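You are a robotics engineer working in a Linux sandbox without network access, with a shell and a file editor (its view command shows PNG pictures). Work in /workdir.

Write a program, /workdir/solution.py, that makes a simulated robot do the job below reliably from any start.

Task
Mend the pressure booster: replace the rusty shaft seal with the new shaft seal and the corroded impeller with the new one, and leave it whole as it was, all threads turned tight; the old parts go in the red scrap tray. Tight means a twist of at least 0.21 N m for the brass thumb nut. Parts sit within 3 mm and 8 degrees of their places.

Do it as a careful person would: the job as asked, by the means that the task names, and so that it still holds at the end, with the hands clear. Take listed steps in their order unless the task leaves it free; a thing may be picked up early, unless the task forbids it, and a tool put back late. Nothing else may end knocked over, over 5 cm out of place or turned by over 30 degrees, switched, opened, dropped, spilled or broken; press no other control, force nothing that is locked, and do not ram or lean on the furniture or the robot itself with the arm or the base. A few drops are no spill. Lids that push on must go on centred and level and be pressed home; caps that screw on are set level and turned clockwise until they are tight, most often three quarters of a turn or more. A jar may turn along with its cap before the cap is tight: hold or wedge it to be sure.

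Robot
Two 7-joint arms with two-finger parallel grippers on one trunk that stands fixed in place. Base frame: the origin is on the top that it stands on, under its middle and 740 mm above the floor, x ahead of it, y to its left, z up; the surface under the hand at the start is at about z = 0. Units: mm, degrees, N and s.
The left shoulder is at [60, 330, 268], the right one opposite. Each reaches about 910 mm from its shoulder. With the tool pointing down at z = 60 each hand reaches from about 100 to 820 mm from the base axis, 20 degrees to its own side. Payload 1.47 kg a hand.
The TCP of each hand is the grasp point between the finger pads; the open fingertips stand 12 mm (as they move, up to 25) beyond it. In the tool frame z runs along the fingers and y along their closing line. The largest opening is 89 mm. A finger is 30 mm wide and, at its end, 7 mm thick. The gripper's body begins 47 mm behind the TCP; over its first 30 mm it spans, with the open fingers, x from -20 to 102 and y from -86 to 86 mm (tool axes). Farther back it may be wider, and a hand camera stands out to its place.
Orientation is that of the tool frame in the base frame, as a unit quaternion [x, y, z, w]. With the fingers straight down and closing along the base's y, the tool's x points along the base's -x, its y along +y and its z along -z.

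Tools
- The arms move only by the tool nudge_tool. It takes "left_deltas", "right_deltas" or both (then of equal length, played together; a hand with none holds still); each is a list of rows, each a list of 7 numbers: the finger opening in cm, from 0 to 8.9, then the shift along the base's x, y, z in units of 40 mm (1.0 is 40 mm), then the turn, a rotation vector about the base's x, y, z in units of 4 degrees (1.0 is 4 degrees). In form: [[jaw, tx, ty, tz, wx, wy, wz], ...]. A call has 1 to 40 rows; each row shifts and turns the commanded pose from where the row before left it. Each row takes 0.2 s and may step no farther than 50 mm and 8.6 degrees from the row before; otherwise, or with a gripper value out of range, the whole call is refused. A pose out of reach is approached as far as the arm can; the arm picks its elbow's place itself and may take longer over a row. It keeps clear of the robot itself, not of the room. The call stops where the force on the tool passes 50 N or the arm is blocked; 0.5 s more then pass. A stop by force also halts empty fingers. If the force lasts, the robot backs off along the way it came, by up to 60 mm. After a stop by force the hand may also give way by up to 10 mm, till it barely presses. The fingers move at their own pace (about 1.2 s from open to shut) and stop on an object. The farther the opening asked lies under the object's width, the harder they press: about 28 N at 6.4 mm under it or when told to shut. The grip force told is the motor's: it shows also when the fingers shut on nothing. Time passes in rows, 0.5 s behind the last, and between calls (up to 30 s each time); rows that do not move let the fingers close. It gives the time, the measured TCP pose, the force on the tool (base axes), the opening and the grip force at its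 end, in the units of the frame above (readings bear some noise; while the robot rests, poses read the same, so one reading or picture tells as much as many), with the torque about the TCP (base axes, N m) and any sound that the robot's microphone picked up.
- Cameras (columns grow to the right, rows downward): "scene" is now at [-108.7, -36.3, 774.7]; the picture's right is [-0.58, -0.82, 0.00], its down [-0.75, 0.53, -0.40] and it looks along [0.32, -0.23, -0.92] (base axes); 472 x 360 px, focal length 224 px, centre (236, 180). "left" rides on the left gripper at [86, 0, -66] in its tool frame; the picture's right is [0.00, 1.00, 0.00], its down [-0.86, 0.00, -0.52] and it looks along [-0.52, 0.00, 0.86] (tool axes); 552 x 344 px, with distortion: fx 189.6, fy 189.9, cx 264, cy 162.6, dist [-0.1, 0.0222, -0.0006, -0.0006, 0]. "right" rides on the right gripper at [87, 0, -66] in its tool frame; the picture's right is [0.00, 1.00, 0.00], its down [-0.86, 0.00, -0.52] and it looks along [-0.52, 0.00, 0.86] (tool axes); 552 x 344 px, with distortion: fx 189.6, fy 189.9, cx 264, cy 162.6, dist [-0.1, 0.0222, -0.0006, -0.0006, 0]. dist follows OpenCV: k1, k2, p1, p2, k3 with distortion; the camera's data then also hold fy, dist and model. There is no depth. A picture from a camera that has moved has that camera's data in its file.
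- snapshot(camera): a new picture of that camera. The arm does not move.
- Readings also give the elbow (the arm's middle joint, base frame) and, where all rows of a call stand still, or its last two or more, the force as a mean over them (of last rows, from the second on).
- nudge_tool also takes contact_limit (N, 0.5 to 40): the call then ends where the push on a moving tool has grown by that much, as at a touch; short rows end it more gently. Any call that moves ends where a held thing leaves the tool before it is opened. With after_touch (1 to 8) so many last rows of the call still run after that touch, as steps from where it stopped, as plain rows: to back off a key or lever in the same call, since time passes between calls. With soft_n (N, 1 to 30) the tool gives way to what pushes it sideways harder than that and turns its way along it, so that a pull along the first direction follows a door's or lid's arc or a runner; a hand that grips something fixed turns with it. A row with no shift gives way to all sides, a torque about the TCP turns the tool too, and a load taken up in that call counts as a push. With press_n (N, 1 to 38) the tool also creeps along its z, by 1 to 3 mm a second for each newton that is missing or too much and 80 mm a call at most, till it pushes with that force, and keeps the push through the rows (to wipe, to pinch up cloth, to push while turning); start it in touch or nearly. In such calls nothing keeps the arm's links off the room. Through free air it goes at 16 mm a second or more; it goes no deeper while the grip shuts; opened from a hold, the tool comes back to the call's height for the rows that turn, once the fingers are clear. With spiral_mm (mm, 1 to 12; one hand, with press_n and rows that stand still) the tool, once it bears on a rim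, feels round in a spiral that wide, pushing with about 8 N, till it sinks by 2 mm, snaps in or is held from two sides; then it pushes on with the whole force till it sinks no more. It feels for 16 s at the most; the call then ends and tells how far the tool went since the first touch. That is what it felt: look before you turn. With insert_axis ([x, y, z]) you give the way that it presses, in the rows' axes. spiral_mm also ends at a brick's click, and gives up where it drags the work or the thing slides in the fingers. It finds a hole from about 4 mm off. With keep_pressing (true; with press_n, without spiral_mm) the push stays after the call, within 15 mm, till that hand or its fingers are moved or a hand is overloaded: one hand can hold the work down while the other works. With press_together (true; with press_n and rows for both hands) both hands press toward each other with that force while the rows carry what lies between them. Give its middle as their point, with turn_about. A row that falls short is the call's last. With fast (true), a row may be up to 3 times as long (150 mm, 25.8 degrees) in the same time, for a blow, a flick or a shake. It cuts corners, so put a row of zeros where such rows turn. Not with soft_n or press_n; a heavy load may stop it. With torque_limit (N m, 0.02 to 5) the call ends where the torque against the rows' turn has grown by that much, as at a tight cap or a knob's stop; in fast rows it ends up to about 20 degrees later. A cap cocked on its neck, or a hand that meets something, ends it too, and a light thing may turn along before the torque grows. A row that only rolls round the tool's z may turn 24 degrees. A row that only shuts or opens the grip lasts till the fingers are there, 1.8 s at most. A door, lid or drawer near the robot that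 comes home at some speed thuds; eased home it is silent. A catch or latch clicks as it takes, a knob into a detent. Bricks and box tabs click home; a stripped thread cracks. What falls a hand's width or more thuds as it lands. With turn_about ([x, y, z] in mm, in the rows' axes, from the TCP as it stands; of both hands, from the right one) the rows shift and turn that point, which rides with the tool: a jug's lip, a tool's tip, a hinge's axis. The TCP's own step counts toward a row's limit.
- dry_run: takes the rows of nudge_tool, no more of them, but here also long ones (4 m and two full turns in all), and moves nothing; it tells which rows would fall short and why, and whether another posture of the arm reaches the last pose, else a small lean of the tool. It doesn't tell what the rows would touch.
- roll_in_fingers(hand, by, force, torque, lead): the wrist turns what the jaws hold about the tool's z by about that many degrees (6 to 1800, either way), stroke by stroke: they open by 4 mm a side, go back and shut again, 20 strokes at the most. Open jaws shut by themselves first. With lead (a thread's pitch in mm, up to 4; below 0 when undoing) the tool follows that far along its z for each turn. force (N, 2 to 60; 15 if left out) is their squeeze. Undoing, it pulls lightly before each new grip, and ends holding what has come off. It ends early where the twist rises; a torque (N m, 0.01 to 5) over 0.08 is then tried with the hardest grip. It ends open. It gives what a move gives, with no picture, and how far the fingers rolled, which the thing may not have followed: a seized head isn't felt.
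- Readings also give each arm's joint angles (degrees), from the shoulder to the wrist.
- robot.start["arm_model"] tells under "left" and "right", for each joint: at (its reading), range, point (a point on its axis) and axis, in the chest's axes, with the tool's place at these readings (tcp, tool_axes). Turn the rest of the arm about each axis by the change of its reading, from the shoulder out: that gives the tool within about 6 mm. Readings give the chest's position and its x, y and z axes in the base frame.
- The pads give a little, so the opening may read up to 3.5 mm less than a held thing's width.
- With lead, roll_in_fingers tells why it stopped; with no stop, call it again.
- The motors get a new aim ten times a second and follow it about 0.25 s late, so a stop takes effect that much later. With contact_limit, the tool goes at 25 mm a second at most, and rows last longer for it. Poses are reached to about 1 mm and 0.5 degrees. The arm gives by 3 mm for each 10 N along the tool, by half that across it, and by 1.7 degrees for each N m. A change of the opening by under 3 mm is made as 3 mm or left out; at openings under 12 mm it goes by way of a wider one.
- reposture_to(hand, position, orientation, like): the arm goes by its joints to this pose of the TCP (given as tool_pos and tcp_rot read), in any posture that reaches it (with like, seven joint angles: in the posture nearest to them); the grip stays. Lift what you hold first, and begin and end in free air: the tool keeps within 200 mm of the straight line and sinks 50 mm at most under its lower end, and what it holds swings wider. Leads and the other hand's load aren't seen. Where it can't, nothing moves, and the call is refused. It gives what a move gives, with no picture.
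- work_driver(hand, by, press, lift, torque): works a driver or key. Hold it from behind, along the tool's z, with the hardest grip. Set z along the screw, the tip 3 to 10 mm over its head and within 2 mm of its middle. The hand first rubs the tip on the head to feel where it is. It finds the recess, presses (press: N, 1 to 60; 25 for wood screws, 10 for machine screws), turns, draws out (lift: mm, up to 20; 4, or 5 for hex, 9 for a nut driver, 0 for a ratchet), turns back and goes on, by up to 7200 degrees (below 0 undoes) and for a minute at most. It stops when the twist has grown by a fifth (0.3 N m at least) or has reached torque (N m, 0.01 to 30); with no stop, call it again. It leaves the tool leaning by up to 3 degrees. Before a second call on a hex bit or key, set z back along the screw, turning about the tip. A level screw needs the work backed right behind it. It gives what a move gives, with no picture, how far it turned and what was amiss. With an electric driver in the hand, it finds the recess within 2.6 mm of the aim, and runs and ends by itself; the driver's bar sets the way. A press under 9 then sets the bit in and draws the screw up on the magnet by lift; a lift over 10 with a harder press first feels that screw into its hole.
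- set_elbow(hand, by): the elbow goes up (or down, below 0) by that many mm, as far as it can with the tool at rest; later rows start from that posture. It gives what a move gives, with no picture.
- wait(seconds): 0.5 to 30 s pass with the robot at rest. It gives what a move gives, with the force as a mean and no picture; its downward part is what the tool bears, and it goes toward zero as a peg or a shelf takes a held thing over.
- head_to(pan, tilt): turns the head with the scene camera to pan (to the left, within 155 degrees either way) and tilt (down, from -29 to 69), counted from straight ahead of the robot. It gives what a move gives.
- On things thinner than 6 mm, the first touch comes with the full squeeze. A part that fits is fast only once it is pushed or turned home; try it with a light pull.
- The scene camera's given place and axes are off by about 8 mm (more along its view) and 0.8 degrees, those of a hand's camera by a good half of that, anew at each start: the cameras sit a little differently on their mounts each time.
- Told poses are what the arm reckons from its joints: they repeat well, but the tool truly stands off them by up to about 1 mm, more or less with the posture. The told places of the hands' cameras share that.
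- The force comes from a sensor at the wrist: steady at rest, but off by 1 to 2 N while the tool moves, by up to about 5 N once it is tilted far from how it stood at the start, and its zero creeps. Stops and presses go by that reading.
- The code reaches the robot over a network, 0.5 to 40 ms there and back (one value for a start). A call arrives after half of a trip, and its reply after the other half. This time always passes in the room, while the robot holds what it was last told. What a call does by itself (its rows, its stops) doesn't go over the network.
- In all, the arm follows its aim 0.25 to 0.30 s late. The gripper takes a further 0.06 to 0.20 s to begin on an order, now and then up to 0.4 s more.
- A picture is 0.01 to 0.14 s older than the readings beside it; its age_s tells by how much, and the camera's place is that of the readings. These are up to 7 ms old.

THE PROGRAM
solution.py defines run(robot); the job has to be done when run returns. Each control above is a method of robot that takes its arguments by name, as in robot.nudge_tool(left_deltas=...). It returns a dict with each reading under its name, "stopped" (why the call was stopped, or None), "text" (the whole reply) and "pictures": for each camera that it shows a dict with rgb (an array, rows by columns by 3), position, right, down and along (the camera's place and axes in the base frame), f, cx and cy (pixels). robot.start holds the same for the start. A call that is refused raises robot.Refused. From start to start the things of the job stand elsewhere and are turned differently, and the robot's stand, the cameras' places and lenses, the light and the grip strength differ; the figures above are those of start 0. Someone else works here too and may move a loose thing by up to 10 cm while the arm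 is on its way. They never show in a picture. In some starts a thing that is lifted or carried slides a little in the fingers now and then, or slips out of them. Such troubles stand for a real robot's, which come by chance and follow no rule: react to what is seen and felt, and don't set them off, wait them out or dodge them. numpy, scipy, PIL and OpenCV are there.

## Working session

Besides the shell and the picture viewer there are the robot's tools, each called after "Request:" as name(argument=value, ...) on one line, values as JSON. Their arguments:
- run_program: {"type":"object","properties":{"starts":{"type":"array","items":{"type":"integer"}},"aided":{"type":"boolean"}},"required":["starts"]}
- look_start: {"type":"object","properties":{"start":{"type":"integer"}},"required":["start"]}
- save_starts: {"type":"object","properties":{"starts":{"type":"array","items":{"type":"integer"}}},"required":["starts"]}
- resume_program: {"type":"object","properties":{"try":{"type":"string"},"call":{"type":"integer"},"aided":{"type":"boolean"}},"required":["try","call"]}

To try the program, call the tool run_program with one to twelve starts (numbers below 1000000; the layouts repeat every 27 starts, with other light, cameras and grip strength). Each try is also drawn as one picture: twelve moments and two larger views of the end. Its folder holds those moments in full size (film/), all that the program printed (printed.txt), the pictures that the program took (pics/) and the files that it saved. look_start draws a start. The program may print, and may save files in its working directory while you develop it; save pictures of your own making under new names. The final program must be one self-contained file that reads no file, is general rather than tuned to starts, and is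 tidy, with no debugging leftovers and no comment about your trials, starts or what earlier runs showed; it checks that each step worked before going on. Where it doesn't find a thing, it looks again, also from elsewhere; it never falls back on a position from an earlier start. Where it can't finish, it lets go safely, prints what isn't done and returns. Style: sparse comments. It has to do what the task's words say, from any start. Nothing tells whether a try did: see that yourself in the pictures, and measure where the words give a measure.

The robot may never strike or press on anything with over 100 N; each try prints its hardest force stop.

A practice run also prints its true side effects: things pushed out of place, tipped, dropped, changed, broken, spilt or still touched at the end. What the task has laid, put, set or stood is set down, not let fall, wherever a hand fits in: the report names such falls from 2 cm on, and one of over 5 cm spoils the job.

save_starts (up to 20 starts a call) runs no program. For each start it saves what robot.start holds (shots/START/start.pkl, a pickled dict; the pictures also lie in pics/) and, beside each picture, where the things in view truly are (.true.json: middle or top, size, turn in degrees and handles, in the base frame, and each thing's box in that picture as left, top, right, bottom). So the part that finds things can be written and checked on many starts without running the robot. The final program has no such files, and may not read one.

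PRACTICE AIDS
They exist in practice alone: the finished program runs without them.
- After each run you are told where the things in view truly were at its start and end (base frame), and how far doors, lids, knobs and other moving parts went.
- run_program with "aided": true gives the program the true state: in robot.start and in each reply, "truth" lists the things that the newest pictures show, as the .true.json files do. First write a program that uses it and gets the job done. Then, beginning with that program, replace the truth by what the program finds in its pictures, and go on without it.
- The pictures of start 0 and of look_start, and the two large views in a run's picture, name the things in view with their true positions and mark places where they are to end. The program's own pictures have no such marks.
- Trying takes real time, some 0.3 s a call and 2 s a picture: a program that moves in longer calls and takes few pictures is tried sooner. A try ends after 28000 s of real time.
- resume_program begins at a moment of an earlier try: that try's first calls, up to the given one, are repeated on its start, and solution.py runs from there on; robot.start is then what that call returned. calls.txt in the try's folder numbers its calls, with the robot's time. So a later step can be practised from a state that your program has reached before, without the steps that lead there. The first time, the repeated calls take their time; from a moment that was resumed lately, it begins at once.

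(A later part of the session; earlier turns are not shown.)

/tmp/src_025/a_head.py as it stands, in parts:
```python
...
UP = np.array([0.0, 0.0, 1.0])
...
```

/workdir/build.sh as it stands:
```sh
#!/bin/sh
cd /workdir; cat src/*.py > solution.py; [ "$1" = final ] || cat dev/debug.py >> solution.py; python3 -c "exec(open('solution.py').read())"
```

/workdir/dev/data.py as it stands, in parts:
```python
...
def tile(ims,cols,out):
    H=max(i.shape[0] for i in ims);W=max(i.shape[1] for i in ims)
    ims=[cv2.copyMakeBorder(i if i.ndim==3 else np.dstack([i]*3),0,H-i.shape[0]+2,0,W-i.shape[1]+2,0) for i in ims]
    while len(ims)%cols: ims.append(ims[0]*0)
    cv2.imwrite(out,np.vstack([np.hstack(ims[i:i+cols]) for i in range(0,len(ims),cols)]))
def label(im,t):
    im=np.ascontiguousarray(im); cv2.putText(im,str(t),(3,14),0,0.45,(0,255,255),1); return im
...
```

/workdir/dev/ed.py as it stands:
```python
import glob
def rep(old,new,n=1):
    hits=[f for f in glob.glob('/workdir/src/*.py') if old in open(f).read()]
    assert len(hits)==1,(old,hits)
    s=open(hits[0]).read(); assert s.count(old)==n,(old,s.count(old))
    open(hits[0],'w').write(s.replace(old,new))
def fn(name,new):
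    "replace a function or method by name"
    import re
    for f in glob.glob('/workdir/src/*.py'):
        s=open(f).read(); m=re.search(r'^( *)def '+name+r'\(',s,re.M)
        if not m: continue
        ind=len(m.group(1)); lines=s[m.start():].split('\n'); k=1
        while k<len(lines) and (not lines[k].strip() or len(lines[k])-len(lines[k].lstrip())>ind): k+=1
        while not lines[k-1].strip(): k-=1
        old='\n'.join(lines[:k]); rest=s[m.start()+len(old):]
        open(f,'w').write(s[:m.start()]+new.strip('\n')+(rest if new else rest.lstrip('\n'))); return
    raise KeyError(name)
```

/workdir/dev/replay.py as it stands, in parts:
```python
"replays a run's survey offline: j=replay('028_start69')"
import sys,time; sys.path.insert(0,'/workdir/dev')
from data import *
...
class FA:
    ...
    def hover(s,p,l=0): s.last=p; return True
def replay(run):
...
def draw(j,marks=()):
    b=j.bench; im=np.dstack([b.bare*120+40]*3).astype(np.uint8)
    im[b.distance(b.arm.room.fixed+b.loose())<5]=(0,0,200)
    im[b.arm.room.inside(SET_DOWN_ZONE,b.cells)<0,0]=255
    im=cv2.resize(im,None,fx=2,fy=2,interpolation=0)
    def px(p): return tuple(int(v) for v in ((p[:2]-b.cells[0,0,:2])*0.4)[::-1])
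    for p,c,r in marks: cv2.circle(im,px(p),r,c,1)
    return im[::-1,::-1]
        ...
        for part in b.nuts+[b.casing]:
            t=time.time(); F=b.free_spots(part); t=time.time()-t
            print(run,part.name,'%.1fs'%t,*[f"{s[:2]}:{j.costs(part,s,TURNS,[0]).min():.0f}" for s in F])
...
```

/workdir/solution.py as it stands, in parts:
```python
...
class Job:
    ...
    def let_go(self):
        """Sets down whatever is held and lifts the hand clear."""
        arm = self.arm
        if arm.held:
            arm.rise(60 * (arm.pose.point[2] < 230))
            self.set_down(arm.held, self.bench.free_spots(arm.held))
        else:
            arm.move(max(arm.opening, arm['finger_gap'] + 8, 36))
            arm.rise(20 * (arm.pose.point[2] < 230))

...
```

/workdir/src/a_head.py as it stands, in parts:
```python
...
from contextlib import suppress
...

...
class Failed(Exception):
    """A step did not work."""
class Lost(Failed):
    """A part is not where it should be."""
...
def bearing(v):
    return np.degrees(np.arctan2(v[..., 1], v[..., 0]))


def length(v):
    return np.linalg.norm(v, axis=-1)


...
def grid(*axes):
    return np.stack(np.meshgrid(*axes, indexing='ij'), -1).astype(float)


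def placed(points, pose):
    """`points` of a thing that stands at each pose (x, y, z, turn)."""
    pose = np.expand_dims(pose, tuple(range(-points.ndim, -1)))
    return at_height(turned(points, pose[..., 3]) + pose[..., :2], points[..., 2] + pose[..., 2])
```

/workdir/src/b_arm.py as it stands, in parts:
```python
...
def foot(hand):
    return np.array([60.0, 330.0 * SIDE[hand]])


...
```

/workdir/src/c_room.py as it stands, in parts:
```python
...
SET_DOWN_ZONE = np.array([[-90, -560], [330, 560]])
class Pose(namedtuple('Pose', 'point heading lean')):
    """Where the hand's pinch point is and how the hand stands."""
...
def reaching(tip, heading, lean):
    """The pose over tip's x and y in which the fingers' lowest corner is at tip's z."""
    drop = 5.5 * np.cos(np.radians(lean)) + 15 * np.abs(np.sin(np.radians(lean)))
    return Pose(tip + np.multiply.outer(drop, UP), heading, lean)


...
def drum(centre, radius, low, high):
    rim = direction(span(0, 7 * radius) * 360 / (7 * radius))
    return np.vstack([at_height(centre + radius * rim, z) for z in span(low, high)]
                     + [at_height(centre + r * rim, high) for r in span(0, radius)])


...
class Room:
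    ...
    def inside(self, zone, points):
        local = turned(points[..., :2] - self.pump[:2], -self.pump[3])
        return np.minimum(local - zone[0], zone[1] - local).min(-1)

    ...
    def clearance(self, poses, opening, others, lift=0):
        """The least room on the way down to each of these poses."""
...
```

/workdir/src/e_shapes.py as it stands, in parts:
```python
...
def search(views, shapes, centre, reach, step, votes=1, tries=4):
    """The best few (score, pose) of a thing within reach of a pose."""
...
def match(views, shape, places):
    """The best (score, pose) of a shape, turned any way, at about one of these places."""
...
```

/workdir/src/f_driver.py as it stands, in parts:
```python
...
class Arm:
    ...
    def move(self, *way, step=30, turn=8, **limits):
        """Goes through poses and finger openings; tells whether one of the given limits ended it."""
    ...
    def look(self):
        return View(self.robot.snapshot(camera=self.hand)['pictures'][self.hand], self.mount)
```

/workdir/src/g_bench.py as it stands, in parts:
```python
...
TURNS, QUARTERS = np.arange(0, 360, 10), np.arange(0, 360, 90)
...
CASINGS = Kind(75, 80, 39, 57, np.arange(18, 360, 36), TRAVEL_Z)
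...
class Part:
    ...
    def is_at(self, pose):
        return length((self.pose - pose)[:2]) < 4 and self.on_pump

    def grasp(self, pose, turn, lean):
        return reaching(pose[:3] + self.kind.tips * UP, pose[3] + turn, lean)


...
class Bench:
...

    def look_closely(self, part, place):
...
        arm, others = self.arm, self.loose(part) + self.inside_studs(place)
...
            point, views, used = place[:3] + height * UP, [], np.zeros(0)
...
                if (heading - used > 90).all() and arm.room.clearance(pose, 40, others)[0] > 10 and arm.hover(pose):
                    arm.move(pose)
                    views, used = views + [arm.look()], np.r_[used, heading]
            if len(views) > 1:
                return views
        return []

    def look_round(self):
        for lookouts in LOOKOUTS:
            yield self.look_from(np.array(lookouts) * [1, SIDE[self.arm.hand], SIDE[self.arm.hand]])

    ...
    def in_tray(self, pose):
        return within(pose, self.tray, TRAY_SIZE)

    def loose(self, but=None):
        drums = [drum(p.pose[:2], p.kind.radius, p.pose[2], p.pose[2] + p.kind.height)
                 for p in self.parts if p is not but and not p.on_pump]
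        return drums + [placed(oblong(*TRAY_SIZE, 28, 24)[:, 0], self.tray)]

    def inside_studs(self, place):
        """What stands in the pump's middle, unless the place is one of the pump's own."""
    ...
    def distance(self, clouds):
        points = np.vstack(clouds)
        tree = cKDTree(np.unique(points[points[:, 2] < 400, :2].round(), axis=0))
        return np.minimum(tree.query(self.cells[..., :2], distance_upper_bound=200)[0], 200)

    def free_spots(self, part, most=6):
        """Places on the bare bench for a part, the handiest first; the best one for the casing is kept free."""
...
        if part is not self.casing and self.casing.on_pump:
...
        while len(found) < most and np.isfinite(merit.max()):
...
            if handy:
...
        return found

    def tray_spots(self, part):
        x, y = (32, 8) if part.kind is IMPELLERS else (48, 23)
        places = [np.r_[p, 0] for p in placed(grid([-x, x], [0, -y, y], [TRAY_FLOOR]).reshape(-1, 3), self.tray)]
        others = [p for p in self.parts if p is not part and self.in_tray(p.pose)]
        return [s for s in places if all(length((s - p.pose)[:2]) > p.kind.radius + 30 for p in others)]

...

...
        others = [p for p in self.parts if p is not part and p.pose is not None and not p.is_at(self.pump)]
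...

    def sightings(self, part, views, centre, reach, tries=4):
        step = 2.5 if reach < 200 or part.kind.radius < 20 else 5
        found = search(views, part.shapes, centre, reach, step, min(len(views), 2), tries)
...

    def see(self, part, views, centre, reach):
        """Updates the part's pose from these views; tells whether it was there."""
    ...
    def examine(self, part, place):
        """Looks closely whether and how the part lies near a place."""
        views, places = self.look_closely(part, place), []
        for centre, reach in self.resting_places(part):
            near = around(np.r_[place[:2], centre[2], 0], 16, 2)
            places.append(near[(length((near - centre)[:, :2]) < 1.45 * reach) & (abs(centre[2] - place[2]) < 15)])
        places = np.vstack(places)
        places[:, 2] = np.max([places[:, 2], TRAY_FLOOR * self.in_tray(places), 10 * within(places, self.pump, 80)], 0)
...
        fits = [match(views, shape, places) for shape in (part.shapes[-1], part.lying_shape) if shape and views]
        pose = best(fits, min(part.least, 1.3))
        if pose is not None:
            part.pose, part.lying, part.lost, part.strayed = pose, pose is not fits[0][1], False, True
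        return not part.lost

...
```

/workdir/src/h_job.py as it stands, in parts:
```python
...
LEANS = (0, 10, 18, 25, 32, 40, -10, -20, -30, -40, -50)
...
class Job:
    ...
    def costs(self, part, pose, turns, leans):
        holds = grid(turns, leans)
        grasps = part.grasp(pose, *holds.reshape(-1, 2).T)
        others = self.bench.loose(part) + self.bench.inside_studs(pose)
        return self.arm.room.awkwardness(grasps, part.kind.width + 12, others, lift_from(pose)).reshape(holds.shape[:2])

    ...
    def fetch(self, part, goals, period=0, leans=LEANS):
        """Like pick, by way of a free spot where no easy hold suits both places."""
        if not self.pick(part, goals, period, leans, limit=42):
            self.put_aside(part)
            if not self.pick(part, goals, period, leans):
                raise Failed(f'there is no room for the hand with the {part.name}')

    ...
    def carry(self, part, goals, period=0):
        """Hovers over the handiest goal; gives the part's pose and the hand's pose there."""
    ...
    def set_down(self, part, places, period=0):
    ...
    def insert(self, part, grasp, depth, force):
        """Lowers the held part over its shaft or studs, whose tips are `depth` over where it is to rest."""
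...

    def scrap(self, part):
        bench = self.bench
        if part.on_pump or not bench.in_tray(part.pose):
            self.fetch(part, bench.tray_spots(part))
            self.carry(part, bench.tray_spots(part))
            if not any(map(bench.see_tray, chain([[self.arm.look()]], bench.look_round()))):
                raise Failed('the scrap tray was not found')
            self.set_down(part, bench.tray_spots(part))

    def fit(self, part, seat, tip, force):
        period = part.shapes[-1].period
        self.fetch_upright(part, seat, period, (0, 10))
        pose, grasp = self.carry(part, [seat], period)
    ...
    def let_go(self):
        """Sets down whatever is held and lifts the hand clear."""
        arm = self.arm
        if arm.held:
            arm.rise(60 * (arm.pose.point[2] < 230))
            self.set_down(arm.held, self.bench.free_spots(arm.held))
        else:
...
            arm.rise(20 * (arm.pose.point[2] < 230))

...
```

View /workdir/v/a.png

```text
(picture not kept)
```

```bash
cd /workdir && cat > /tmp/e.py <<'E'
import sys; sys.path.insert(0,'/workdir/dev')
from ed import *
fn('free_spots','''
    def free_spots(self, part, most=6):
        """Places on the bare bench for a part, the handiest first; the best one for the casing is kept free."""
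        xy, others, room = self.cells[..., :2], self.loose(part), self.arm.room
        if part is not self.casing and self.casing.on_pump:
            others += [drum(spot[:2], CASINGS.radius, 0, CASINGS.height) for spot in self.free_spots(self.casing, 1)]
        gap = np.minimum(5 * ndimage.distance_transform_edt(self.bare), self.distance(room.fixed + others))
        gap, reach, margin = gap - part.kind.radius, length(xy - foot(room.hand)), room.inside(SET_DOWN_ZONE, xy)
        merit = np.minimum(gap, 50) + np.minimum(margin, 60) / 5 - length(xy - self.pump[:2]) / 10
        merit[(gap < 12) | (reach < 215) | (reach > 620) | (margin < 0)] = -np.inf
        found, turns = [], TURNS[::3]
        while len(found) < most and np.isfinite(merit.max()):
            spot = np.r_[xy.reshape(-1, 2)[merit.argmax()], 0, 0]
            handy = (room.clearance(part.grasp(spot, turns, 0 * turns), part.kind.width + 12, others) > 14).sum() > 2
            if handy:
                found.append(spot)
            merit[length(xy - spot[:2]) < (70 if handy else 20)] = -np.inf
        return found
''')
fn('look_closely','''
    def look_closely(self, part, place):
        """Views of a place from two or three sides, from as low as there is room, however the part lies."""
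        arm, others = self.arm, self.loose(part) + self.inside_studs(place)
        for height, leans in product(2 * part.kind.radius + np.array([32, 80, 140]), ([0], [-25, 25])):
            point, views, used = place[:3] + height * UP, [], np.zeros(0)
            for heading, lean in product(bearing(place[:2] - foot(arm.hand)) + np.arange(-130, 140, 20), leans):
                pose = Pose(point, heading, lean)
                if (heading - used > 90).all() and arm.room.clearance(pose, 40, others)[0] > 10 and arm.hover(pose):
                    arm.move(pose)
                    views, used = views + [arm.look()], np.r_[used, heading]
            if len(views) > 1:
                return views
        return []
''')
rep("from itertools import chain","from itertools import chain, product")
fn('sightings','''
    def vacant(self, part, places):
        """Whether no other part is known to be there."""
        others = [p for p in self.parts if p is not part and p.pose is not None and not p.is_at(self.pump)]
        return np.all([length((places - p.pose)[..., :3]) > min(p.kind.radius + 8, 50) for p in others], 0)

    def sightings(self, part, views, centre, reach, tries=4):
        step = 2.5 if reach < 200 or part.kind.radius < 20 else 5
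        found = search(views, part.shapes, centre, reach, step, min(len(views), 2), tries)
        return [(score, pose) for score, pose in found if self.vacant(part, pose)]
''')
rep('''        fits = [match(views, shape, places) for shape in (part.shapes[-1], part.lying_shape) if shape and views]
''','''        places = places[self.vacant(part, places)]
        fits = [match(views, shape, places) for shape in (part.shapes[-1], part.lying_shape) if shape and views]
''')
rep("arm.move(max(arm.opening, arm['finger_gap'] + 8, 36))","arm.move(np.clip(arm['finger_gap'] + 8 * (arm.opening < 30), 36, 89))")
E
python3 /tmp/e.py && python3 dev/replay.py 028_start69 028_start116 028_start73 028_start57 028_start78 028_start58 028_start88 028_start54
```

```text
028_start69 nut 1.3s [232.  45.]:1 [  27. -580.]:0 [ -38. -610.]:0 [  77. -630.]:1 [-118. -620.]:0 [ 242. -635.]:0
028_start69 nut 1.2s [  27. -580.]:0 [ -38. -610.]:0 [  77. -630.]:1 [-118. -620.]:0 [ 242. -635.]:0
028_start69 nut 1.3s [ -43. -615.]:0 [  82. -635.]:1 [-118. -620.]:0 [ 242. -635.]:0
028_start69 casing 0.2s [ 177. -530.]:8 [ 242. -475.]:7 [ 217. -590.]:0 [ 147. -595.]:0
028_start116 nut 0.6s [267. 450.]:6 [287. 245.]:4 [222. 505.]:7 [292. 530.]:0 [132. 555.]:12 [202. 575.]:0
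028_start116 nut 0.7s [267. 450.]:6 [222. 505.]:7 [292. 530.]:0 [132. 555.]:12 [202. 575.]:0 [ 322. -175.]:14
028_start116 nut 0.9s [267. 450.]:6 [202. 530.]:0 [137. 560.]:2 [242. 590.]:0 [ 322. -175.]:14 [302. 385.]:9
028_start116 casing 0.1s [342.  20.]:0 [ 77. 590.]:0 [147. 620.]:0
028_start73 nut 0.4s [339. 205.]:1 [389. 155.]:0 [359.  55.]:0 [ 329. -135.]:0 [ 264. -165.]:0 [174. 550.]:0
028_start73 nut 0.4s [389. 145.]:0 [359.  55.]:0 [414. 215.]:2 [ 329. -135.]:0 [ 264. -165.]:0 [174. 550.]:0
028_start73 nut 0.6s [359.  55.]:0 [414. 215.]:2 [ 329. -135.]:0 [ 264. -165.]:0 [174. 550.]:0 [ 399. -145.]:7
028_start73 casing 0.2s [244. -25.]:0 [114. 565.]:0 [104. 635.]:0 [174. -10.]:0 [ 299. -150.]:0 [ 64. 695.]:0
028_start57 nut 0.4s [-118.  145.]:0 [147. -20.]:2 [-43. 115.]:10 [-148.  210.]:5 [192. -75.]:0 [-158.  480.]:0
028_start57 nut 0.4s [147. -20.]:2 [-43. 110.]:6 [192. -75.]:0 [-158.  480.]:0 [-158.  190.]:2 [-168.  550.]:0
028_start57 nut 0.4s [-43. 110.]:6 [-158.  480.]:0 [192. -80.]:0 [192.  25.]:1 [-158.  190.]:2 [-168.  550.]:0
028_start57 casing 0.1s [142. 675.]:0 [ 72. 680.]:0 [187. 620.]:0 [  2. 680.]:0 [-228.  575.]:0
028_start78 nut 0.5s [182.   4.]:0 [ -73. -121.]:1 [132.  59.]:5 [242. -36.]:0 [  32. -581.]:0 [ 77. 114.]:2
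028_start78 nut 0.5s [ -73. -121.]:1 [132.  59.]:5 [242. -36.]:0 [  32. -581.]:0 [ 77. 114.]:2 [  72. -641.]:0
028_start78 nut 0.5s [132.  59.]:5 [242. -36.]:0 [  32. -581.]:0 [ 77. 114.]:2 [  72. -641.]:0 [ -33. -611.]:0
028_start78 casing 0.2s [ 167. -536.]:9 [ 102. -566.]:1 [  32. -586.]:0 [ 237. -481.]:8 [ 162. -606.]:0 [  97. -636.]:0
028_start58 nut 0.4s [-28. 110.]:13 [-93. 145.]:5 [ 212. -135.]:0 [ 187. -205.]:3 [237. -35.]:0 [  57. -105.]:3
028_start58 nut 0.5s [-28. 110.]:13 [-93. 145.]:5 [ 187. -210.]:5 [237. -35.]:0 [  57. -105.]:3 [-123.  500.]:0
028_start58 nut 0.5s [-28. 110.]:13 [-93. 145.]:5 [ 187. -210.]:5 [  57. -105.]:3 [-123.  500.]:0 [-153.  435.]:10
028_start58 casing 0.2s [ 72. 620.]:0 [-173.  480.]:0 [142. 645.]:0 [-173.  550.]:0
028_start88 nut 0.4s [207.  -5.]:0 [202.  65.]:0 [152. 115.]:0 [ 272. -460.]:1 [207. 160.]:0 [ 217. -525.]:0
028_start88 nut 0.3s [197.  75.]:0 [142. 120.]:0 [207. 150.]:0 [ 272. -460.]:1 [ 217. -525.]:0 [ 342. -485.]:0
028_start88 nut 0.5s [117. 125.]:1 [182. 155.]:0 [ 272. -460.]:1 [ 217. -525.]:0 [ 342. -485.]:0 [ 217. -595.]:0
028_start88 casing 0.1s [ 292. -250.]:0 [ 252. -495.]:0 [ 417. -515.]:0 [ 217. -685.]:0 [ 422. -585.]:0
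028_start54 nut 0.3s [289.   5.]:0 [304. -65.]:0 [ 299. -310.]:6 [119. 135.]:7 [ 294. -380.]:7 [174. 180.]:4
028_start54 nut 0.3s [304. -65.]:0 [ 299. -310.]:6 [119. 135.]:7 [ 294. -380.]:7 [174. 180.]:4 [254. 170.]:0
028_start54 nut 0.3s [ 299. -310.]:6 [119. 135.]:7 [ 294. -380.]:7 [174. 180.]:4 [254. 170.]:0 [ 344. -430.]:1
028_start54 casing 0.1s [ 354. -185.]:0 [224. 215.]:0 [ 434. -460.]:0 [ 469. -530.]:0
```

```bash
cd /workdir && cat > /tmp/e.py <<'E'
import sys; sys.path.insert(0,'/workdir/dev')
from ed import *
fn('scrap','''
    def scrap(self, part):
        bench = self.bench
        if part.on_pump or not bench.in_tray(part.pose):
            self.fetch(part, bench.tray_spots(part))
            self.carry(part, bench.tray_spots(part))
            bench.find_tray()
            self.set_down(part, bench.tray_spots(part))
            bench.find_tray()
            if not bench.in_tray(part.pose):
                raise Lost(f'the {part.name} is not in the scrap tray', part)
''')
rep('''    def vacant(self''','''    def find_tray(self):
        if not any(map(self.see_tray, chain([[self.arm.look()]], self.look_round()))):
            raise Failed('the scrap tray was not found')

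    def vacant(self''')
E
python3 /tmp/e.py; cat > /tmp/t.py <<'E'
import sys; sys.path.insert(0,'/workdir/dev')
from replay import *
from multiprocessing import Pool
def f(run):
    j=replay(run); b=j.bench; M=[]; nut=b.nuts[0]; b.arm.move=lambda *a:0; b.arm.look=lambda:0
    F=b.free_spots(nut,1)
    for p in placed(grid(np.arange(-200,481,55),np.arange(-660,661,60),[0]).reshape(-1,3),b.pump):
        nut.pose=np.r_[p,0]
        a=np.isfinite(j.costs(nut,nut.pose,TURNS[::2],LEANS).min())
        l=a and len(b.look_closely(nut,nut.pose))
        M.append((p,(0,255,0) if l else (0,255,255) if a else (0,0,0),5))
    return label(draw(j,M),run)
with Pool(2) as P: tile(P.map(f,['028_start116','028_start69']),2,'/workdir/v/a.png')
E
time python3 /tmp/t.py
```

```text
real	2m3.601s
user	3m45.655s
sys	0m0.402s
```

View /workdir/v/a.png

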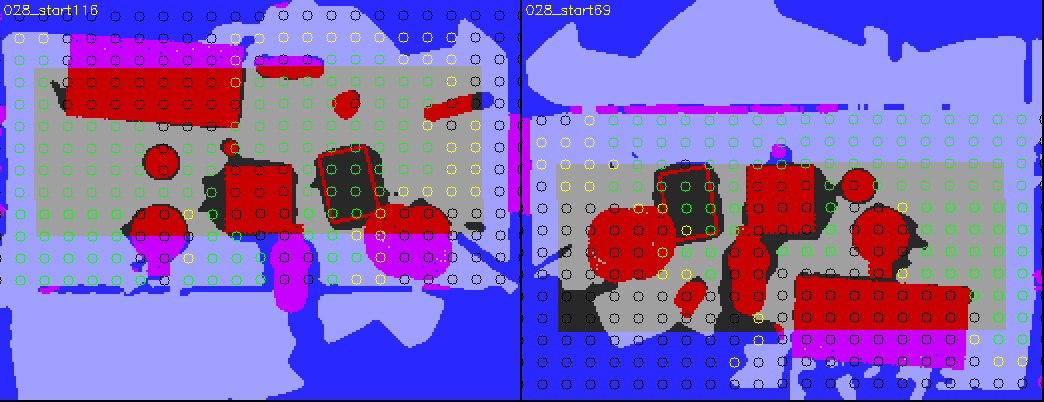

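```bash
cd /workdir && cat > /tmp/e.py <<'E'
import sys; sys.path.insert(0,'/workdir/dev')
from ed import *
fn('look_closely','''
    def look_closely(self, part, place):
        """Views of a place from up to three sides, from as low as there is room however the part lies."""
        arm, others, choices, views = self.arm, self.loose(part) + self.inside_studs(place), [], []
        headings = bearing(place[:2] - foot(arm.hand)) + np.arange(-130, 140, 20)
        for lean, height in product((0, -25, 25, -45), 2 * part.kind.radius + np.array([27, 75, 135])):
            poses = reaching(place[:3] + height * UP, headings, np.full(len(headings), lean))
            choices.append([Pose(*pose) for *pose, gap in zip(*poses, arm.room.clearance(poses, 40, others)) if gap > 10])
        poses = max(choices, key=lambda choice: min(len(choice), 6))
        for pose in poses[::max(1, (len(poses) - 1) // 2)][:3]:
            if arm.hover(pose):
                arm.move(pose)
                views.append(arm.look())
        return views
''')
rep('''        views, places = self.look_closely(part, place), []
''','''        views, places = self.look_closely(part, place), []
        if len(views) < 2:
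            return False
''')
rep("part.lying_shape) if shape and views]","part.lying_shape) if shape]")
E
python3 /tmp/e.py; time python3 /tmp/t.py; ./build.sh
```

```text
real	1m25.711s
user	2m43.087s
sys	0m0.503s
```

View /workdir/v/a.png

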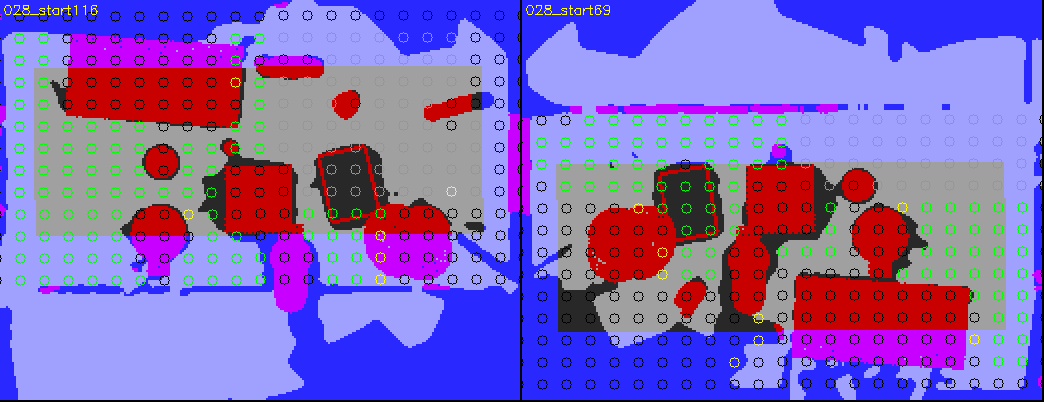

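Request:
run_program(starts=[116,69,73,135,136,137,138,139,140,141,142,143], aided=true)

```text
start 116: the program ran to its end; ended at 949 s after 448 calls; force stops 0; side effects: none; picture: runs/029_start116/film.png
truly, at the start (base frame, mm): new shaft seal middle [275.0, 150.0, 11.0], turned -173.0 degrees; new impeller middle [240.0, 325.0, 10.0], turned -26.0 degrees; booster casing middle [147.0, 80.0, 152.0], turned -90.0 degrees; brass thumb nut middle [210.0, 80.0, 172.0], turned -90.0 degrees; brass thumb nut middle [120.0, 135.0, 172.0], turned -90.0 degrees; brass thumb nut middle [120.0, 25.0, 172.0], turned -90.0 degrees; pump scrap top [178.0, -149.0, 4.0], turned -78.0 degrees; booster leaflet middle [443.0, 337.0, 133.0], turned -95.0 degrees; blue float middle [378.0, -140.0, 21.0], turned -79.0 degrees; blue nozzle strip middle [478.0, 0.0, 8.0], turned -92.0 degrees; red scrap tray middle [178.0, -149.0, 14.0], turned -78.0 degrees
truly, at the end (base frame, mm): booster casing middle [147.0, 81.0, 152.0], turned -90.0 degrees; brass thumb nut middle [210.0, 80.0, 172.0], turned -176.0 degrees; brass thumb nut middle [120.0, 135.0, 172.0], turned 164.0 degrees; brass thumb nut middle [120.0, 25.0, 172.0], turned 160.0 degrees; rusty shaft seal middle [133.0, -158.0, 15.0], turned 44.0 degrees; corroded impeller middle [209.0, -144.0, 14.0], turned -70.0 degrees; pump scrap top [178.0, -149.0, 4.0], turned -78.0 degrees; booster leaflet middle [443.0, 337.0, 133.0], turned -95.0 degrees
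While scrapping the corroded impeller: the corroded impeller slipped out of the fingers.
While fitting the new impeller: the fingers did not get the new impeller.
The pressure booster is mended.

start 69: the program ran to its end; ended at 1082 s after 549 calls; force stops 0; side effects: none; picture: runs/029_start69/film.png
truly, at the start (base frame, mm): new shaft seal middle [270.0, -75.0, 11.0], turned 172.0 degrees; new impeller middle [184.0, -273.0, 10.0], turned 67.0 degrees; booster casing middle [153.0, -80.0, 152.0], turned 90.0 degrees; brass thumb nut middle [90.0, -80.0, 172.0], turned 90.0 degrees; brass thumb nut middle [180.0, -135.0, 172.0], turned 90.0 degrees; brass thumb nut middle [180.0, -25.0, 172.0], turned 90.0 degrees; pump scrap top [144.0, 152.0, 4.0], turned 99.0 degrees
truly, at the end (base frame, mm): new shaft seal middle [152.0, -80.0, 128.0], turned -157.0 degrees; new impeller middle [152.0, -80.0, 149.0], turned -90.0 degrees; booster casing middle [152.0, -80.0, 152.0], turned 90.0 degrees; brass thumb nut middle [90.0, -80.0, 172.0], turned -47.0 degrees; brass thumb nut middle [180.0, -135.0, 172.0], turned 179.0 degrees; brass thumb nut middle [232.0, 44.0, 8.0], turned 150.0 degrees; rusty shaft seal middle [95.0, 143.0, 15.0], turned 136.0 degrees; corroded impeller middle [174.0, 159.0, 14.0], turned 80.0 degrees; pump scrap top [144.0, 152.0, 4.0], turned 99.0 degrees
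While taking the nuts off: the nut slipped out of the fingers.
While scrapping the corroded impeller: the corroded impeller slipped out of the fingers.
While screwing the nuts on: the nut slipped out of the fingers.
While screwing the nuts on: there is no room to stand the nut up.
While screwing the nuts on: there is no room to stand the nut up.
While screwing the nuts on: there is no room to stand the nut up.
While screwing the nuts on: there is no room to stand the nut up.
Not done: screwing the nuts on and all that follows it.

start 73: the program ran to its end; ended at 1225 s after 589 calls; force stops 0; side effects: none; picture: runs/029_start73/film.png
truly, at the start (base frame, mm): new shaft seal middle [302.0, 122.0, 11.0], turned 171.0 degrees; new impeller middle [172.0, 384.0, 10.0], turned 177.0 degrees; booster casing middle [147.0, 180.0, 152.0], turned -90.0 degrees; brass thumb nut middle [210.0, 180.0, 172.0], turned -90.0 degrees; brass thumb nut middle [120.0, 235.0, 172.0], turned -90.0 degrees; brass thumb nut middle [120.0, 125.0, 172.0], turned -90.0 degrees; pump scrap top [101.0, -183.0, 4.0], turned -96.0 degrees; blue float middle [378.0, -40.0, 21.0], turned -79.0 degrees; booster leaflet middle [354.0, 494.0, 133.0], turned -83.0 degrees; blue nozzle strip middle [478.0, 100.0, 8.0], turned -92.0 degrees
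truly, at the end (base frame, mm): booster casing middle [146.0, 179.0, 152.0], turned -90.0 degrees; brass thumb nut middle [210.0, 180.0, 172.0], turned 149.0 degrees; brass thumb nut middle [120.0, 235.0, 172.0], turned -15.0 degrees; brass thumb nut middle [120.0, 125.0, 172.0], turned 167.0 degrees; rusty shaft seal middle [60.0, -150.0, 15.0], turned 51.0 degrees; corroded impeller middle [137.0, -179.0, 14.0], turned 0.0 degrees; pump scrap top [101.0, -183.0, 4.0], turned -96.0 degrees
While taking the nuts off: the nut slipped out of the fingers.
While scrapping the rusty seal: the rusty seal slipped out of the fingers.
While fitting the new impeller: the new impeller slipped out of the fingers.
While screwing the nuts on: the nut slipped out of the fingers.
The pressure booster is mended.

start 135: the program ran to its end; ended at 951 s after 460 calls; force stops 0; side effects: none; picture: runs/029_start135/film.png
truly, at the start (base frame, mm): new shaft seal middle [71.0, 56.0, 11.0], turned 44.0 degrees; new impeller middle [201.0, 73.0, 10.0], turned 143.0 degrees; booster casing middle [147.0, -120.0, 152.0], turned -90.0 degrees; brass thumb nut middle [210.0, -120.0, 172.0], turned -90.0 degrees; brass thumb nut middle [120.0, -65.0, 172.0], turned -90.0 degrees; brass thumb nut middle [120.0, -175.0, 172.0], turned -90.0 degrees; booster leaflet middle [438.0, 147.0, 133.0], turned -81.0 degrees; blue float middle [378.0, -340.0, 21.0], turned -79.0 degrees; grey nozzle strip middle [378.0, -620.0, 8.0], turned -76.0 degrees; red scrap tray middle [160.0, -513.0, 14.0], turned -91.0 degrees; blue nozzle strip middle [478.0, -200.0, 8.0], turned -92.0 degrees
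truly, at the end (base frame, mm): new impeller middle [148.0, -120.0, 149.0], turned 89.0 degrees; booster casing middle [147.0, -121.0, 152.0], turned -90.0 degrees; brass thumb nut middle [210.0, -120.0, 172.0], turned 26.0 degrees; brass thumb nut middle [120.0, -65.0, 172.0], turned 178.0 degrees; brass thumb nut middle [120.0, -175.0, 172.0], turned 168.0 degrees; rusty shaft seal middle [113.0, -513.0, 15.0], turned 150.0 degrees; corroded impeller middle [196.0, -525.0, 14.0], turned 120.0 degrees; pump scrap top [160.0, -513.0, 4.0], turned -91.0 degrees
While screwing the nuts on: the nut slipped out of the fingers.
The pressure booster is mended.

start 136: the program ran to its end; ended at 888 s after 399 calls; force stops 0; side effects: none; picture: runs/029_start136/film.png
truly, at the start (base frame, mm): new shaft seal middle [228.0, 27.0, 11.0], turned -150.0 degrees; new impeller middle [176.0, 145.0, 10.0], turned 157.0 degrees; booster casing middle [147.0, -120.0, 152.0], turned -90.0 degrees; brass thumb nut middle [210.0, -120.0, 172.0], turned -90.0 degrees; brass thumb nut middle [120.0, -65.0, 172.0], turned -90.0 degrees; brass thumb nut middle [120.0, -175.0, 172.0], turned -90.0 degrees; booster leaflet middle [443.0, 161.0, 133.0], turned -93.0 degrees; blue nozzle strip middle [478.0, -200.0, 8.0], turned -92.0 degrees; blue float middle [378.0, -340.0, 21.0], turned -79.0 degrees; grey nozzle strip middle [378.0, -620.0, 8.0], turned -76.0 degrees; red scrap tray middle [92.0, -483.0, 14.0], turned -61.0 degrees
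truly, at the end (base frame, mm): new shaft seal middle [148.0, -120.0, 128.0], turned -157.0 degrees; new impeller middle [148.0, -120.0, 149.0], turned 90.0 degrees; booster casing middle [148.0, -120.0, 152.0], turned -90.0 degrees; brass thumb nut middle [210.0, -120.0, 172.0], turned 162.0 degrees; brass thumb nut middle [120.0, -65.0, 172.0], turned 178.0 degrees; brass thumb nut middle [120.0, -175.0, 172.0], turned 172.0 degrees; rusty shaft seal middle [136.0, -466.0, 15.0], turned 70.0 degrees; corroded impeller middle [63.0, -501.0, 14.0], turned 120.0 degrees; pump scrap top [92.0, -483.0, 4.0], turned -61.0 degrees
While taking the casing off: the casing slipped out of the fingers.
The pressure booster is mended.

start 137: the program ran to its end; ended at 948 s after 405 calls; force stops 0; side effects: none; picture: runs/029_start137/film.png
truly, at the start (base frame, mm): new shaft seal middle [271.0, 332.0, 11.0], turned -15.0 degrees; new impeller middle [152.0, 24.0, 10.0], turned 147.0 degrees; booster casing middle [147.0, 180.0, 152.0], turned -90.0 degrees; brass thumb nut middle [210.0, 180.0, 172.0], turned -90.0 degrees; brass thumb nut middle [120.0, 235.0, 172.0], turned -90.0 degrees; brass thumb nut middle [120.0, 125.0, 172.0], turned -90.0 degrees; pump scrap top [200.0, -203.0, 4.0], turned -101.0 degrees; blue float middle [378.0, -40.0, 21.0], turned -79.0 degrees; blue nozzle strip middle [478.0, 100.0, 8.0], turned -92.0 degrees; booster leaflet middle [455.0, 421.0, 133.0], turned -91.0 degrees
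truly, at the end (base frame, mm): booster casing middle [147.0, 180.0, 152.0], turned -90.0 degrees; brass thumb nut middle [210.0, 180.0, 172.0], turned 152.0 degrees; brass thumb nut middle [120.0, 235.0, 172.0], turned 90.0 degrees; brass thumb nut middle [120.0, 125.0, 172.0], turned 162.0 degrees; rusty shaft seal middle [156.0, -192.0, 15.0], turned 25.0 degrees; corroded impeller middle [231.0, -209.0, 14.0], turned -70.0 degrees; pump scrap top [200.0, -203.0, 4.0], turned -101.0 degrees; booster leaflet middle [455.0, 421.0, 133.0], turned -91.0 degrees
The pressure booster is mended.

start 138: the program ran to its end; ended at 1246 s after 648 calls; force stops 0; side effects: pump seal on the floor; picture: runs/029_start138/film.png
truly, at the start (base frame, mm): new shaft seal middle [259.0, -124.0, 11.0], turned -175.0 degrees; new impeller middle [103.0, -147.0, 10.0], turned 134.0 degrees; booster casing middle [103.0, 170.0, 152.0], turned 90.0 degrees; brass thumb nut middle [40.0, 170.0, 172.0], turned 90.0 degrees; brass thumb nut middle [130.0, 115.0, 172.0], turned 90.0 degrees; brass thumb nut middle [130.0, 225.0, 172.0], turned 90.0 degrees; pump scrap top [11.0, 494.0, 4.0], turned 88.0 degrees
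truly, at the end (base frame, mm): new impeller middle [103.0, -147.0, 10.0], turned 134.0 degrees; brass thumb nut middle [-116.0, 142.0, 8.0], turned -70.0 degrees; brass thumb nut middle [146.0, -27.0, 8.0], turned 15.0 degrees; brass thumb nut middle [-149.0, 205.0, 8.0], turned -10.0 degrees
While fitting the new seal: the new seal slipped out of the fingers.
While fitting the new seal: the new seal was not found.
While fitting the new seal: the fingers met something at the new seal.
While fitting the new seal: the new seal was not found.
While fitting the new seal: the new seal was not found.
While fitting the new seal: the new seal was not found.
Not done: fitting the new seal and all that follows it.

start 139: the program ran to its end; ended at 1006 s after 472 calls; force stops 0; side effects: none; picture: runs/029_start139/film.png
truly, at the start (base frame, mm): new shaft seal middle [126.0, -145.0, 11.0], turned 91.0 degrees; new impeller middle [136.0, -60.0, 10.0], turned 30.0 degrees; booster casing middle [153.0, 120.0, 152.0], turned 90.0 degrees; brass thumb nut middle [90.0, 120.0, 172.0], turned 90.0 degrees; brass thumb nut middle [180.0, 65.0, 172.0], turned 90.0 degrees; brass thumb nut middle [180.0, 175.0, 172.0], turned 90.0 degrees; pump scrap top [241.0, 492.0, 4.0], turned 121.0 degrees; red scrap tray middle [241.0, 492.0, 14.0], turned 121.0 degrees
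truly, at the end (base frame, mm): booster casing middle [153.0, 120.0, 152.0], turned 90.0 degrees; brass thumb nut middle [90.0, 120.0, 172.0], turned -18.0 degrees; brass thumb nut middle [180.0, 65.0, 172.0], turned -7.0 degrees; brass thumb nut middle [180.0, 175.0, 172.0], turned -40.0 degrees; rusty shaft seal middle [200.0, 468.0, 15.0], turned -176.0 degrees; corroded impeller middle [266.0, 508.0, 14.0], turned -140.0 degrees; pump scrap top [241.0, 492.0, 4.0], turned 121.0 degrees
While fitting the new seal: the new seal is not where it was.
While fitting the new impeller: the new impeller slipped out of the fingers.
The pressure booster is mended.

start 140: the program ran to its end; ended at 1702 s after 818 calls; force stops 0; side effects: none; picture: runs/029_start140/film.png
truly, at the start (base frame, mm): new impeller middle [274.0, 341.0, 10.0], turned -9.0 degrees; booster casing middle [147.0, 180.0, 152.0], turned -90.0 degrees; brass thumb nut middle [210.0, 180.0, 172.0], turned -90.0 degrees; brass thumb nut middle [120.0, 235.0, 172.0], turned -90.0 degrees; brass thumb nut middle [120.0, 125.0, 172.0], turned -90.0 degrees; pump scrap top [208.0, -179.0, 4.0], turned -93.0 degrees; blue float middle [378.0, -40.0, 21.0], turned -79.0 degrees; blue nozzle strip middle [478.0, 100.0, 8.0], turned -92.0 degrees; booster leaflet middle [466.0, 413.0, 133.0], turned -89.0 degrees
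truly, at the end (base frame, mm): new impeller middle [274.0, 341.0, 10.0], turned -9.0 degrees; brass thumb nut middle [304.0, 144.0, 8.0], turned 167.0 degrees; brass thumb nut middle [282.0, 65.0, 8.0], turned 99.0 degrees; brass thumb nut middle [232.0, 5.0, 8.0], turned -176.0 degrees; corroded impeller middle [148.0, 180.0, 149.0], turned -90.0 degrees; pump scrap top [208.0, -179.0, 4.0], turned -93.0 degrees; booster leaflet middle [466.0, 413.0, 133.0], turned -89.0 degrees
While taking the casing off: the casing slipped out of the fingers.
While taking the casing off: the casing was not found.
While taking the casing off: the casing was not found.
While taking the casing off: the casing was not found.
While taking the casing off: the casing was not found.
Not done: taking the casing off and all that follows it.

start 141: the program ran to its end; ended at 845 s after 390 calls; force stops 0; side effects: none; picture: runs/029_start141/film.png
truly, at the start (base frame, mm): new shaft seal middle [121.0, 44.0, 11.0], turned -18.0 degrees; new impeller middle [4.0, 166.0, 10.0], turned 146.0 degrees; booster casing middle [147.0, -120.0, 152.0], turned -90.0 degrees; brass thumb nut middle [210.0, -120.0, 172.0], turned -90.0 degrees; brass thumb nut middle [120.0, -65.0, 172.0], turned -90.0 degrees; brass thumb nut middle [120.0, -175.0, 172.0], turned -90.0 degrees; pump scrap top [176.0, -480.0, 4.0], turned -84.0 degrees; blue float middle [378.0, -340.0, 21.0], turned -79.0 degrees; booster leaflet middle [328.0, 238.0, 133.0], turned -95.0 degrees; blue nozzle strip middle [478.0, -200.0, 8.0], turned -92.0 degrees
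truly, at the end (base frame, mm): booster casing middle [147.0, -120.0, 152.0], turned -89.0 degrees; brass thumb nut middle [210.0, -120.0, 172.0], turned 164.0 degrees; brass thumb nut middle [120.0, -65.0, 172.0], turned -178.0 degrees; brass thumb nut middle [120.0, -175.0, 172.0], turned 171.0 degrees; rusty shaft seal middle [131.0, -490.0, 15.0], turned 140.0 degrees; corroded impeller middle [213.0, -479.0, 14.0], turned 140.0 degrees; pump scrap top [176.0, -480.0, 4.0], turned -84.0 degrees; booster leaflet middle [328.0, 238.0, 133.0], turned -95.0 degrees
The pressure booster is mended.

start 142: the program ran to its end; ended at 921 s after 425 calls; force stops 0; side effects: none; picture: runs/029_start142/film.png
truly, at the start (base frame, mm): new shaft seal middle [219.0, -92.0, 11.0], turned -173.0 degrees; new impeller middle [108.0, 12.0, 10.0], turned -1.0 degrees; booster casing middle [97.0, -170.0, 152.0], turned -90.0 degrees; brass thumb nut middle [160.0, -170.0, 172.0], turned -90.0 degrees; brass thumb nut middle [70.0, -115.0, 172.0], turned -90.0 degrees; brass thumb nut middle [70.0, -225.0, 172.0], turned -90.0 degrees; booster leaflet middle [377.0, 84.0, 133.0], turned -92.0 degrees; blue float middle [328.0, -390.0, 21.0], turned -79.0 degrees; grey nozzle strip middle [328.0, -670.0, 8.0], turned -76.0 degrees; blue nozzle strip middle [428.0, -250.0, 8.0], turned -92.0 degrees
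truly, at the end (base frame, mm): new shaft seal middle [98.0, -170.0, 128.0], turned -99.0 degrees; booster casing middle [97.0, -169.0, 152.0], turned -90.0 degrees; brass thumb nut middle [160.0, -170.0, 172.0], turned 163.0 degrees; brass thumb nut middle [70.0, -115.0, 172.0], turned 144.0 degrees; brass thumb nut middle [94.0, -74.0, 8.0], turned -4.0 degrees; rusty shaft seal middle [4.0, -556.0, 15.0], turned 125.0 degrees; corroded impeller middle [81.0, -577.0, 14.0], turned 90.0 degrees; pump scrap top [50.0, -569.0, 4.0], turned -104.0 degrees
While taking the nuts off: the nut slipped out of the fingers.
While taking the casing off: the casing slipped out of the fingers.
While screwing the nuts on: there is no room for the hand at the nut.
While screwing the nuts on: there is no room for the hand at the nut.
While screwing the nuts on: there is no room for the hand at the nut.
While screwing the nuts on: there is no room for the hand at the nut.
Not done: screwing the nuts on and all that follows it.

start 143: the program ran to its end; ended at 949 s after 435 calls; force stops 0; side effects: none; picture: runs/029_start143/film.png
truly, at the start (base frame, mm): new shaft seal middle [275.0, 150.0, 11.0], turned -173.0 degrees; new impeller middle [240.0, 325.0, 10.0], turned -26.0 degrees; booster casing middle [147.0, 80.0, 152.0], turned -90.0 degrees; brass thumb nut middle [210.0, 80.0, 172.0], turned -90.0 degrees; brass thumb nut middle [120.0, 135.0, 172.0], turned -90.0 degrees; brass thumb nut middle [120.0, 25.0, 172.0], turned -90.0 degrees; pump scrap top [178.0, -149.0, 4.0], turned -78.0 degrees; booster leaflet middle [443.0, 337.0, 133.0], turned -95.0 degrees
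truly, at the end (base frame, mm): booster casing middle [147.0, 80.0, 152.0], turned -90.0 degrees; brass thumb nut middle [210.0, 80.0, 172.0], turned -178.0 degrees; brass thumb nut middle [120.0, 135.0, 172.0], turned 165.0 degrees; brass thumb nut middle [120.0, 25.0, 172.0], turned 160.0 degrees; rusty shaft seal middle [226.0, -139.0, 15.0], turned -25.0 degrees; corroded impeller middle [146.0, -154.0, 14.0], turned 10.0 degrees; pump scrap top [178.0, -149.0, 4.0], turned -78.0 degrees; booster leaflet middle [443.0, 337.0, 133.0], turned -95.0 degrees
While fitting the new impeller: the fingers did not get the new impeller.
The pressure booster is mended.
```

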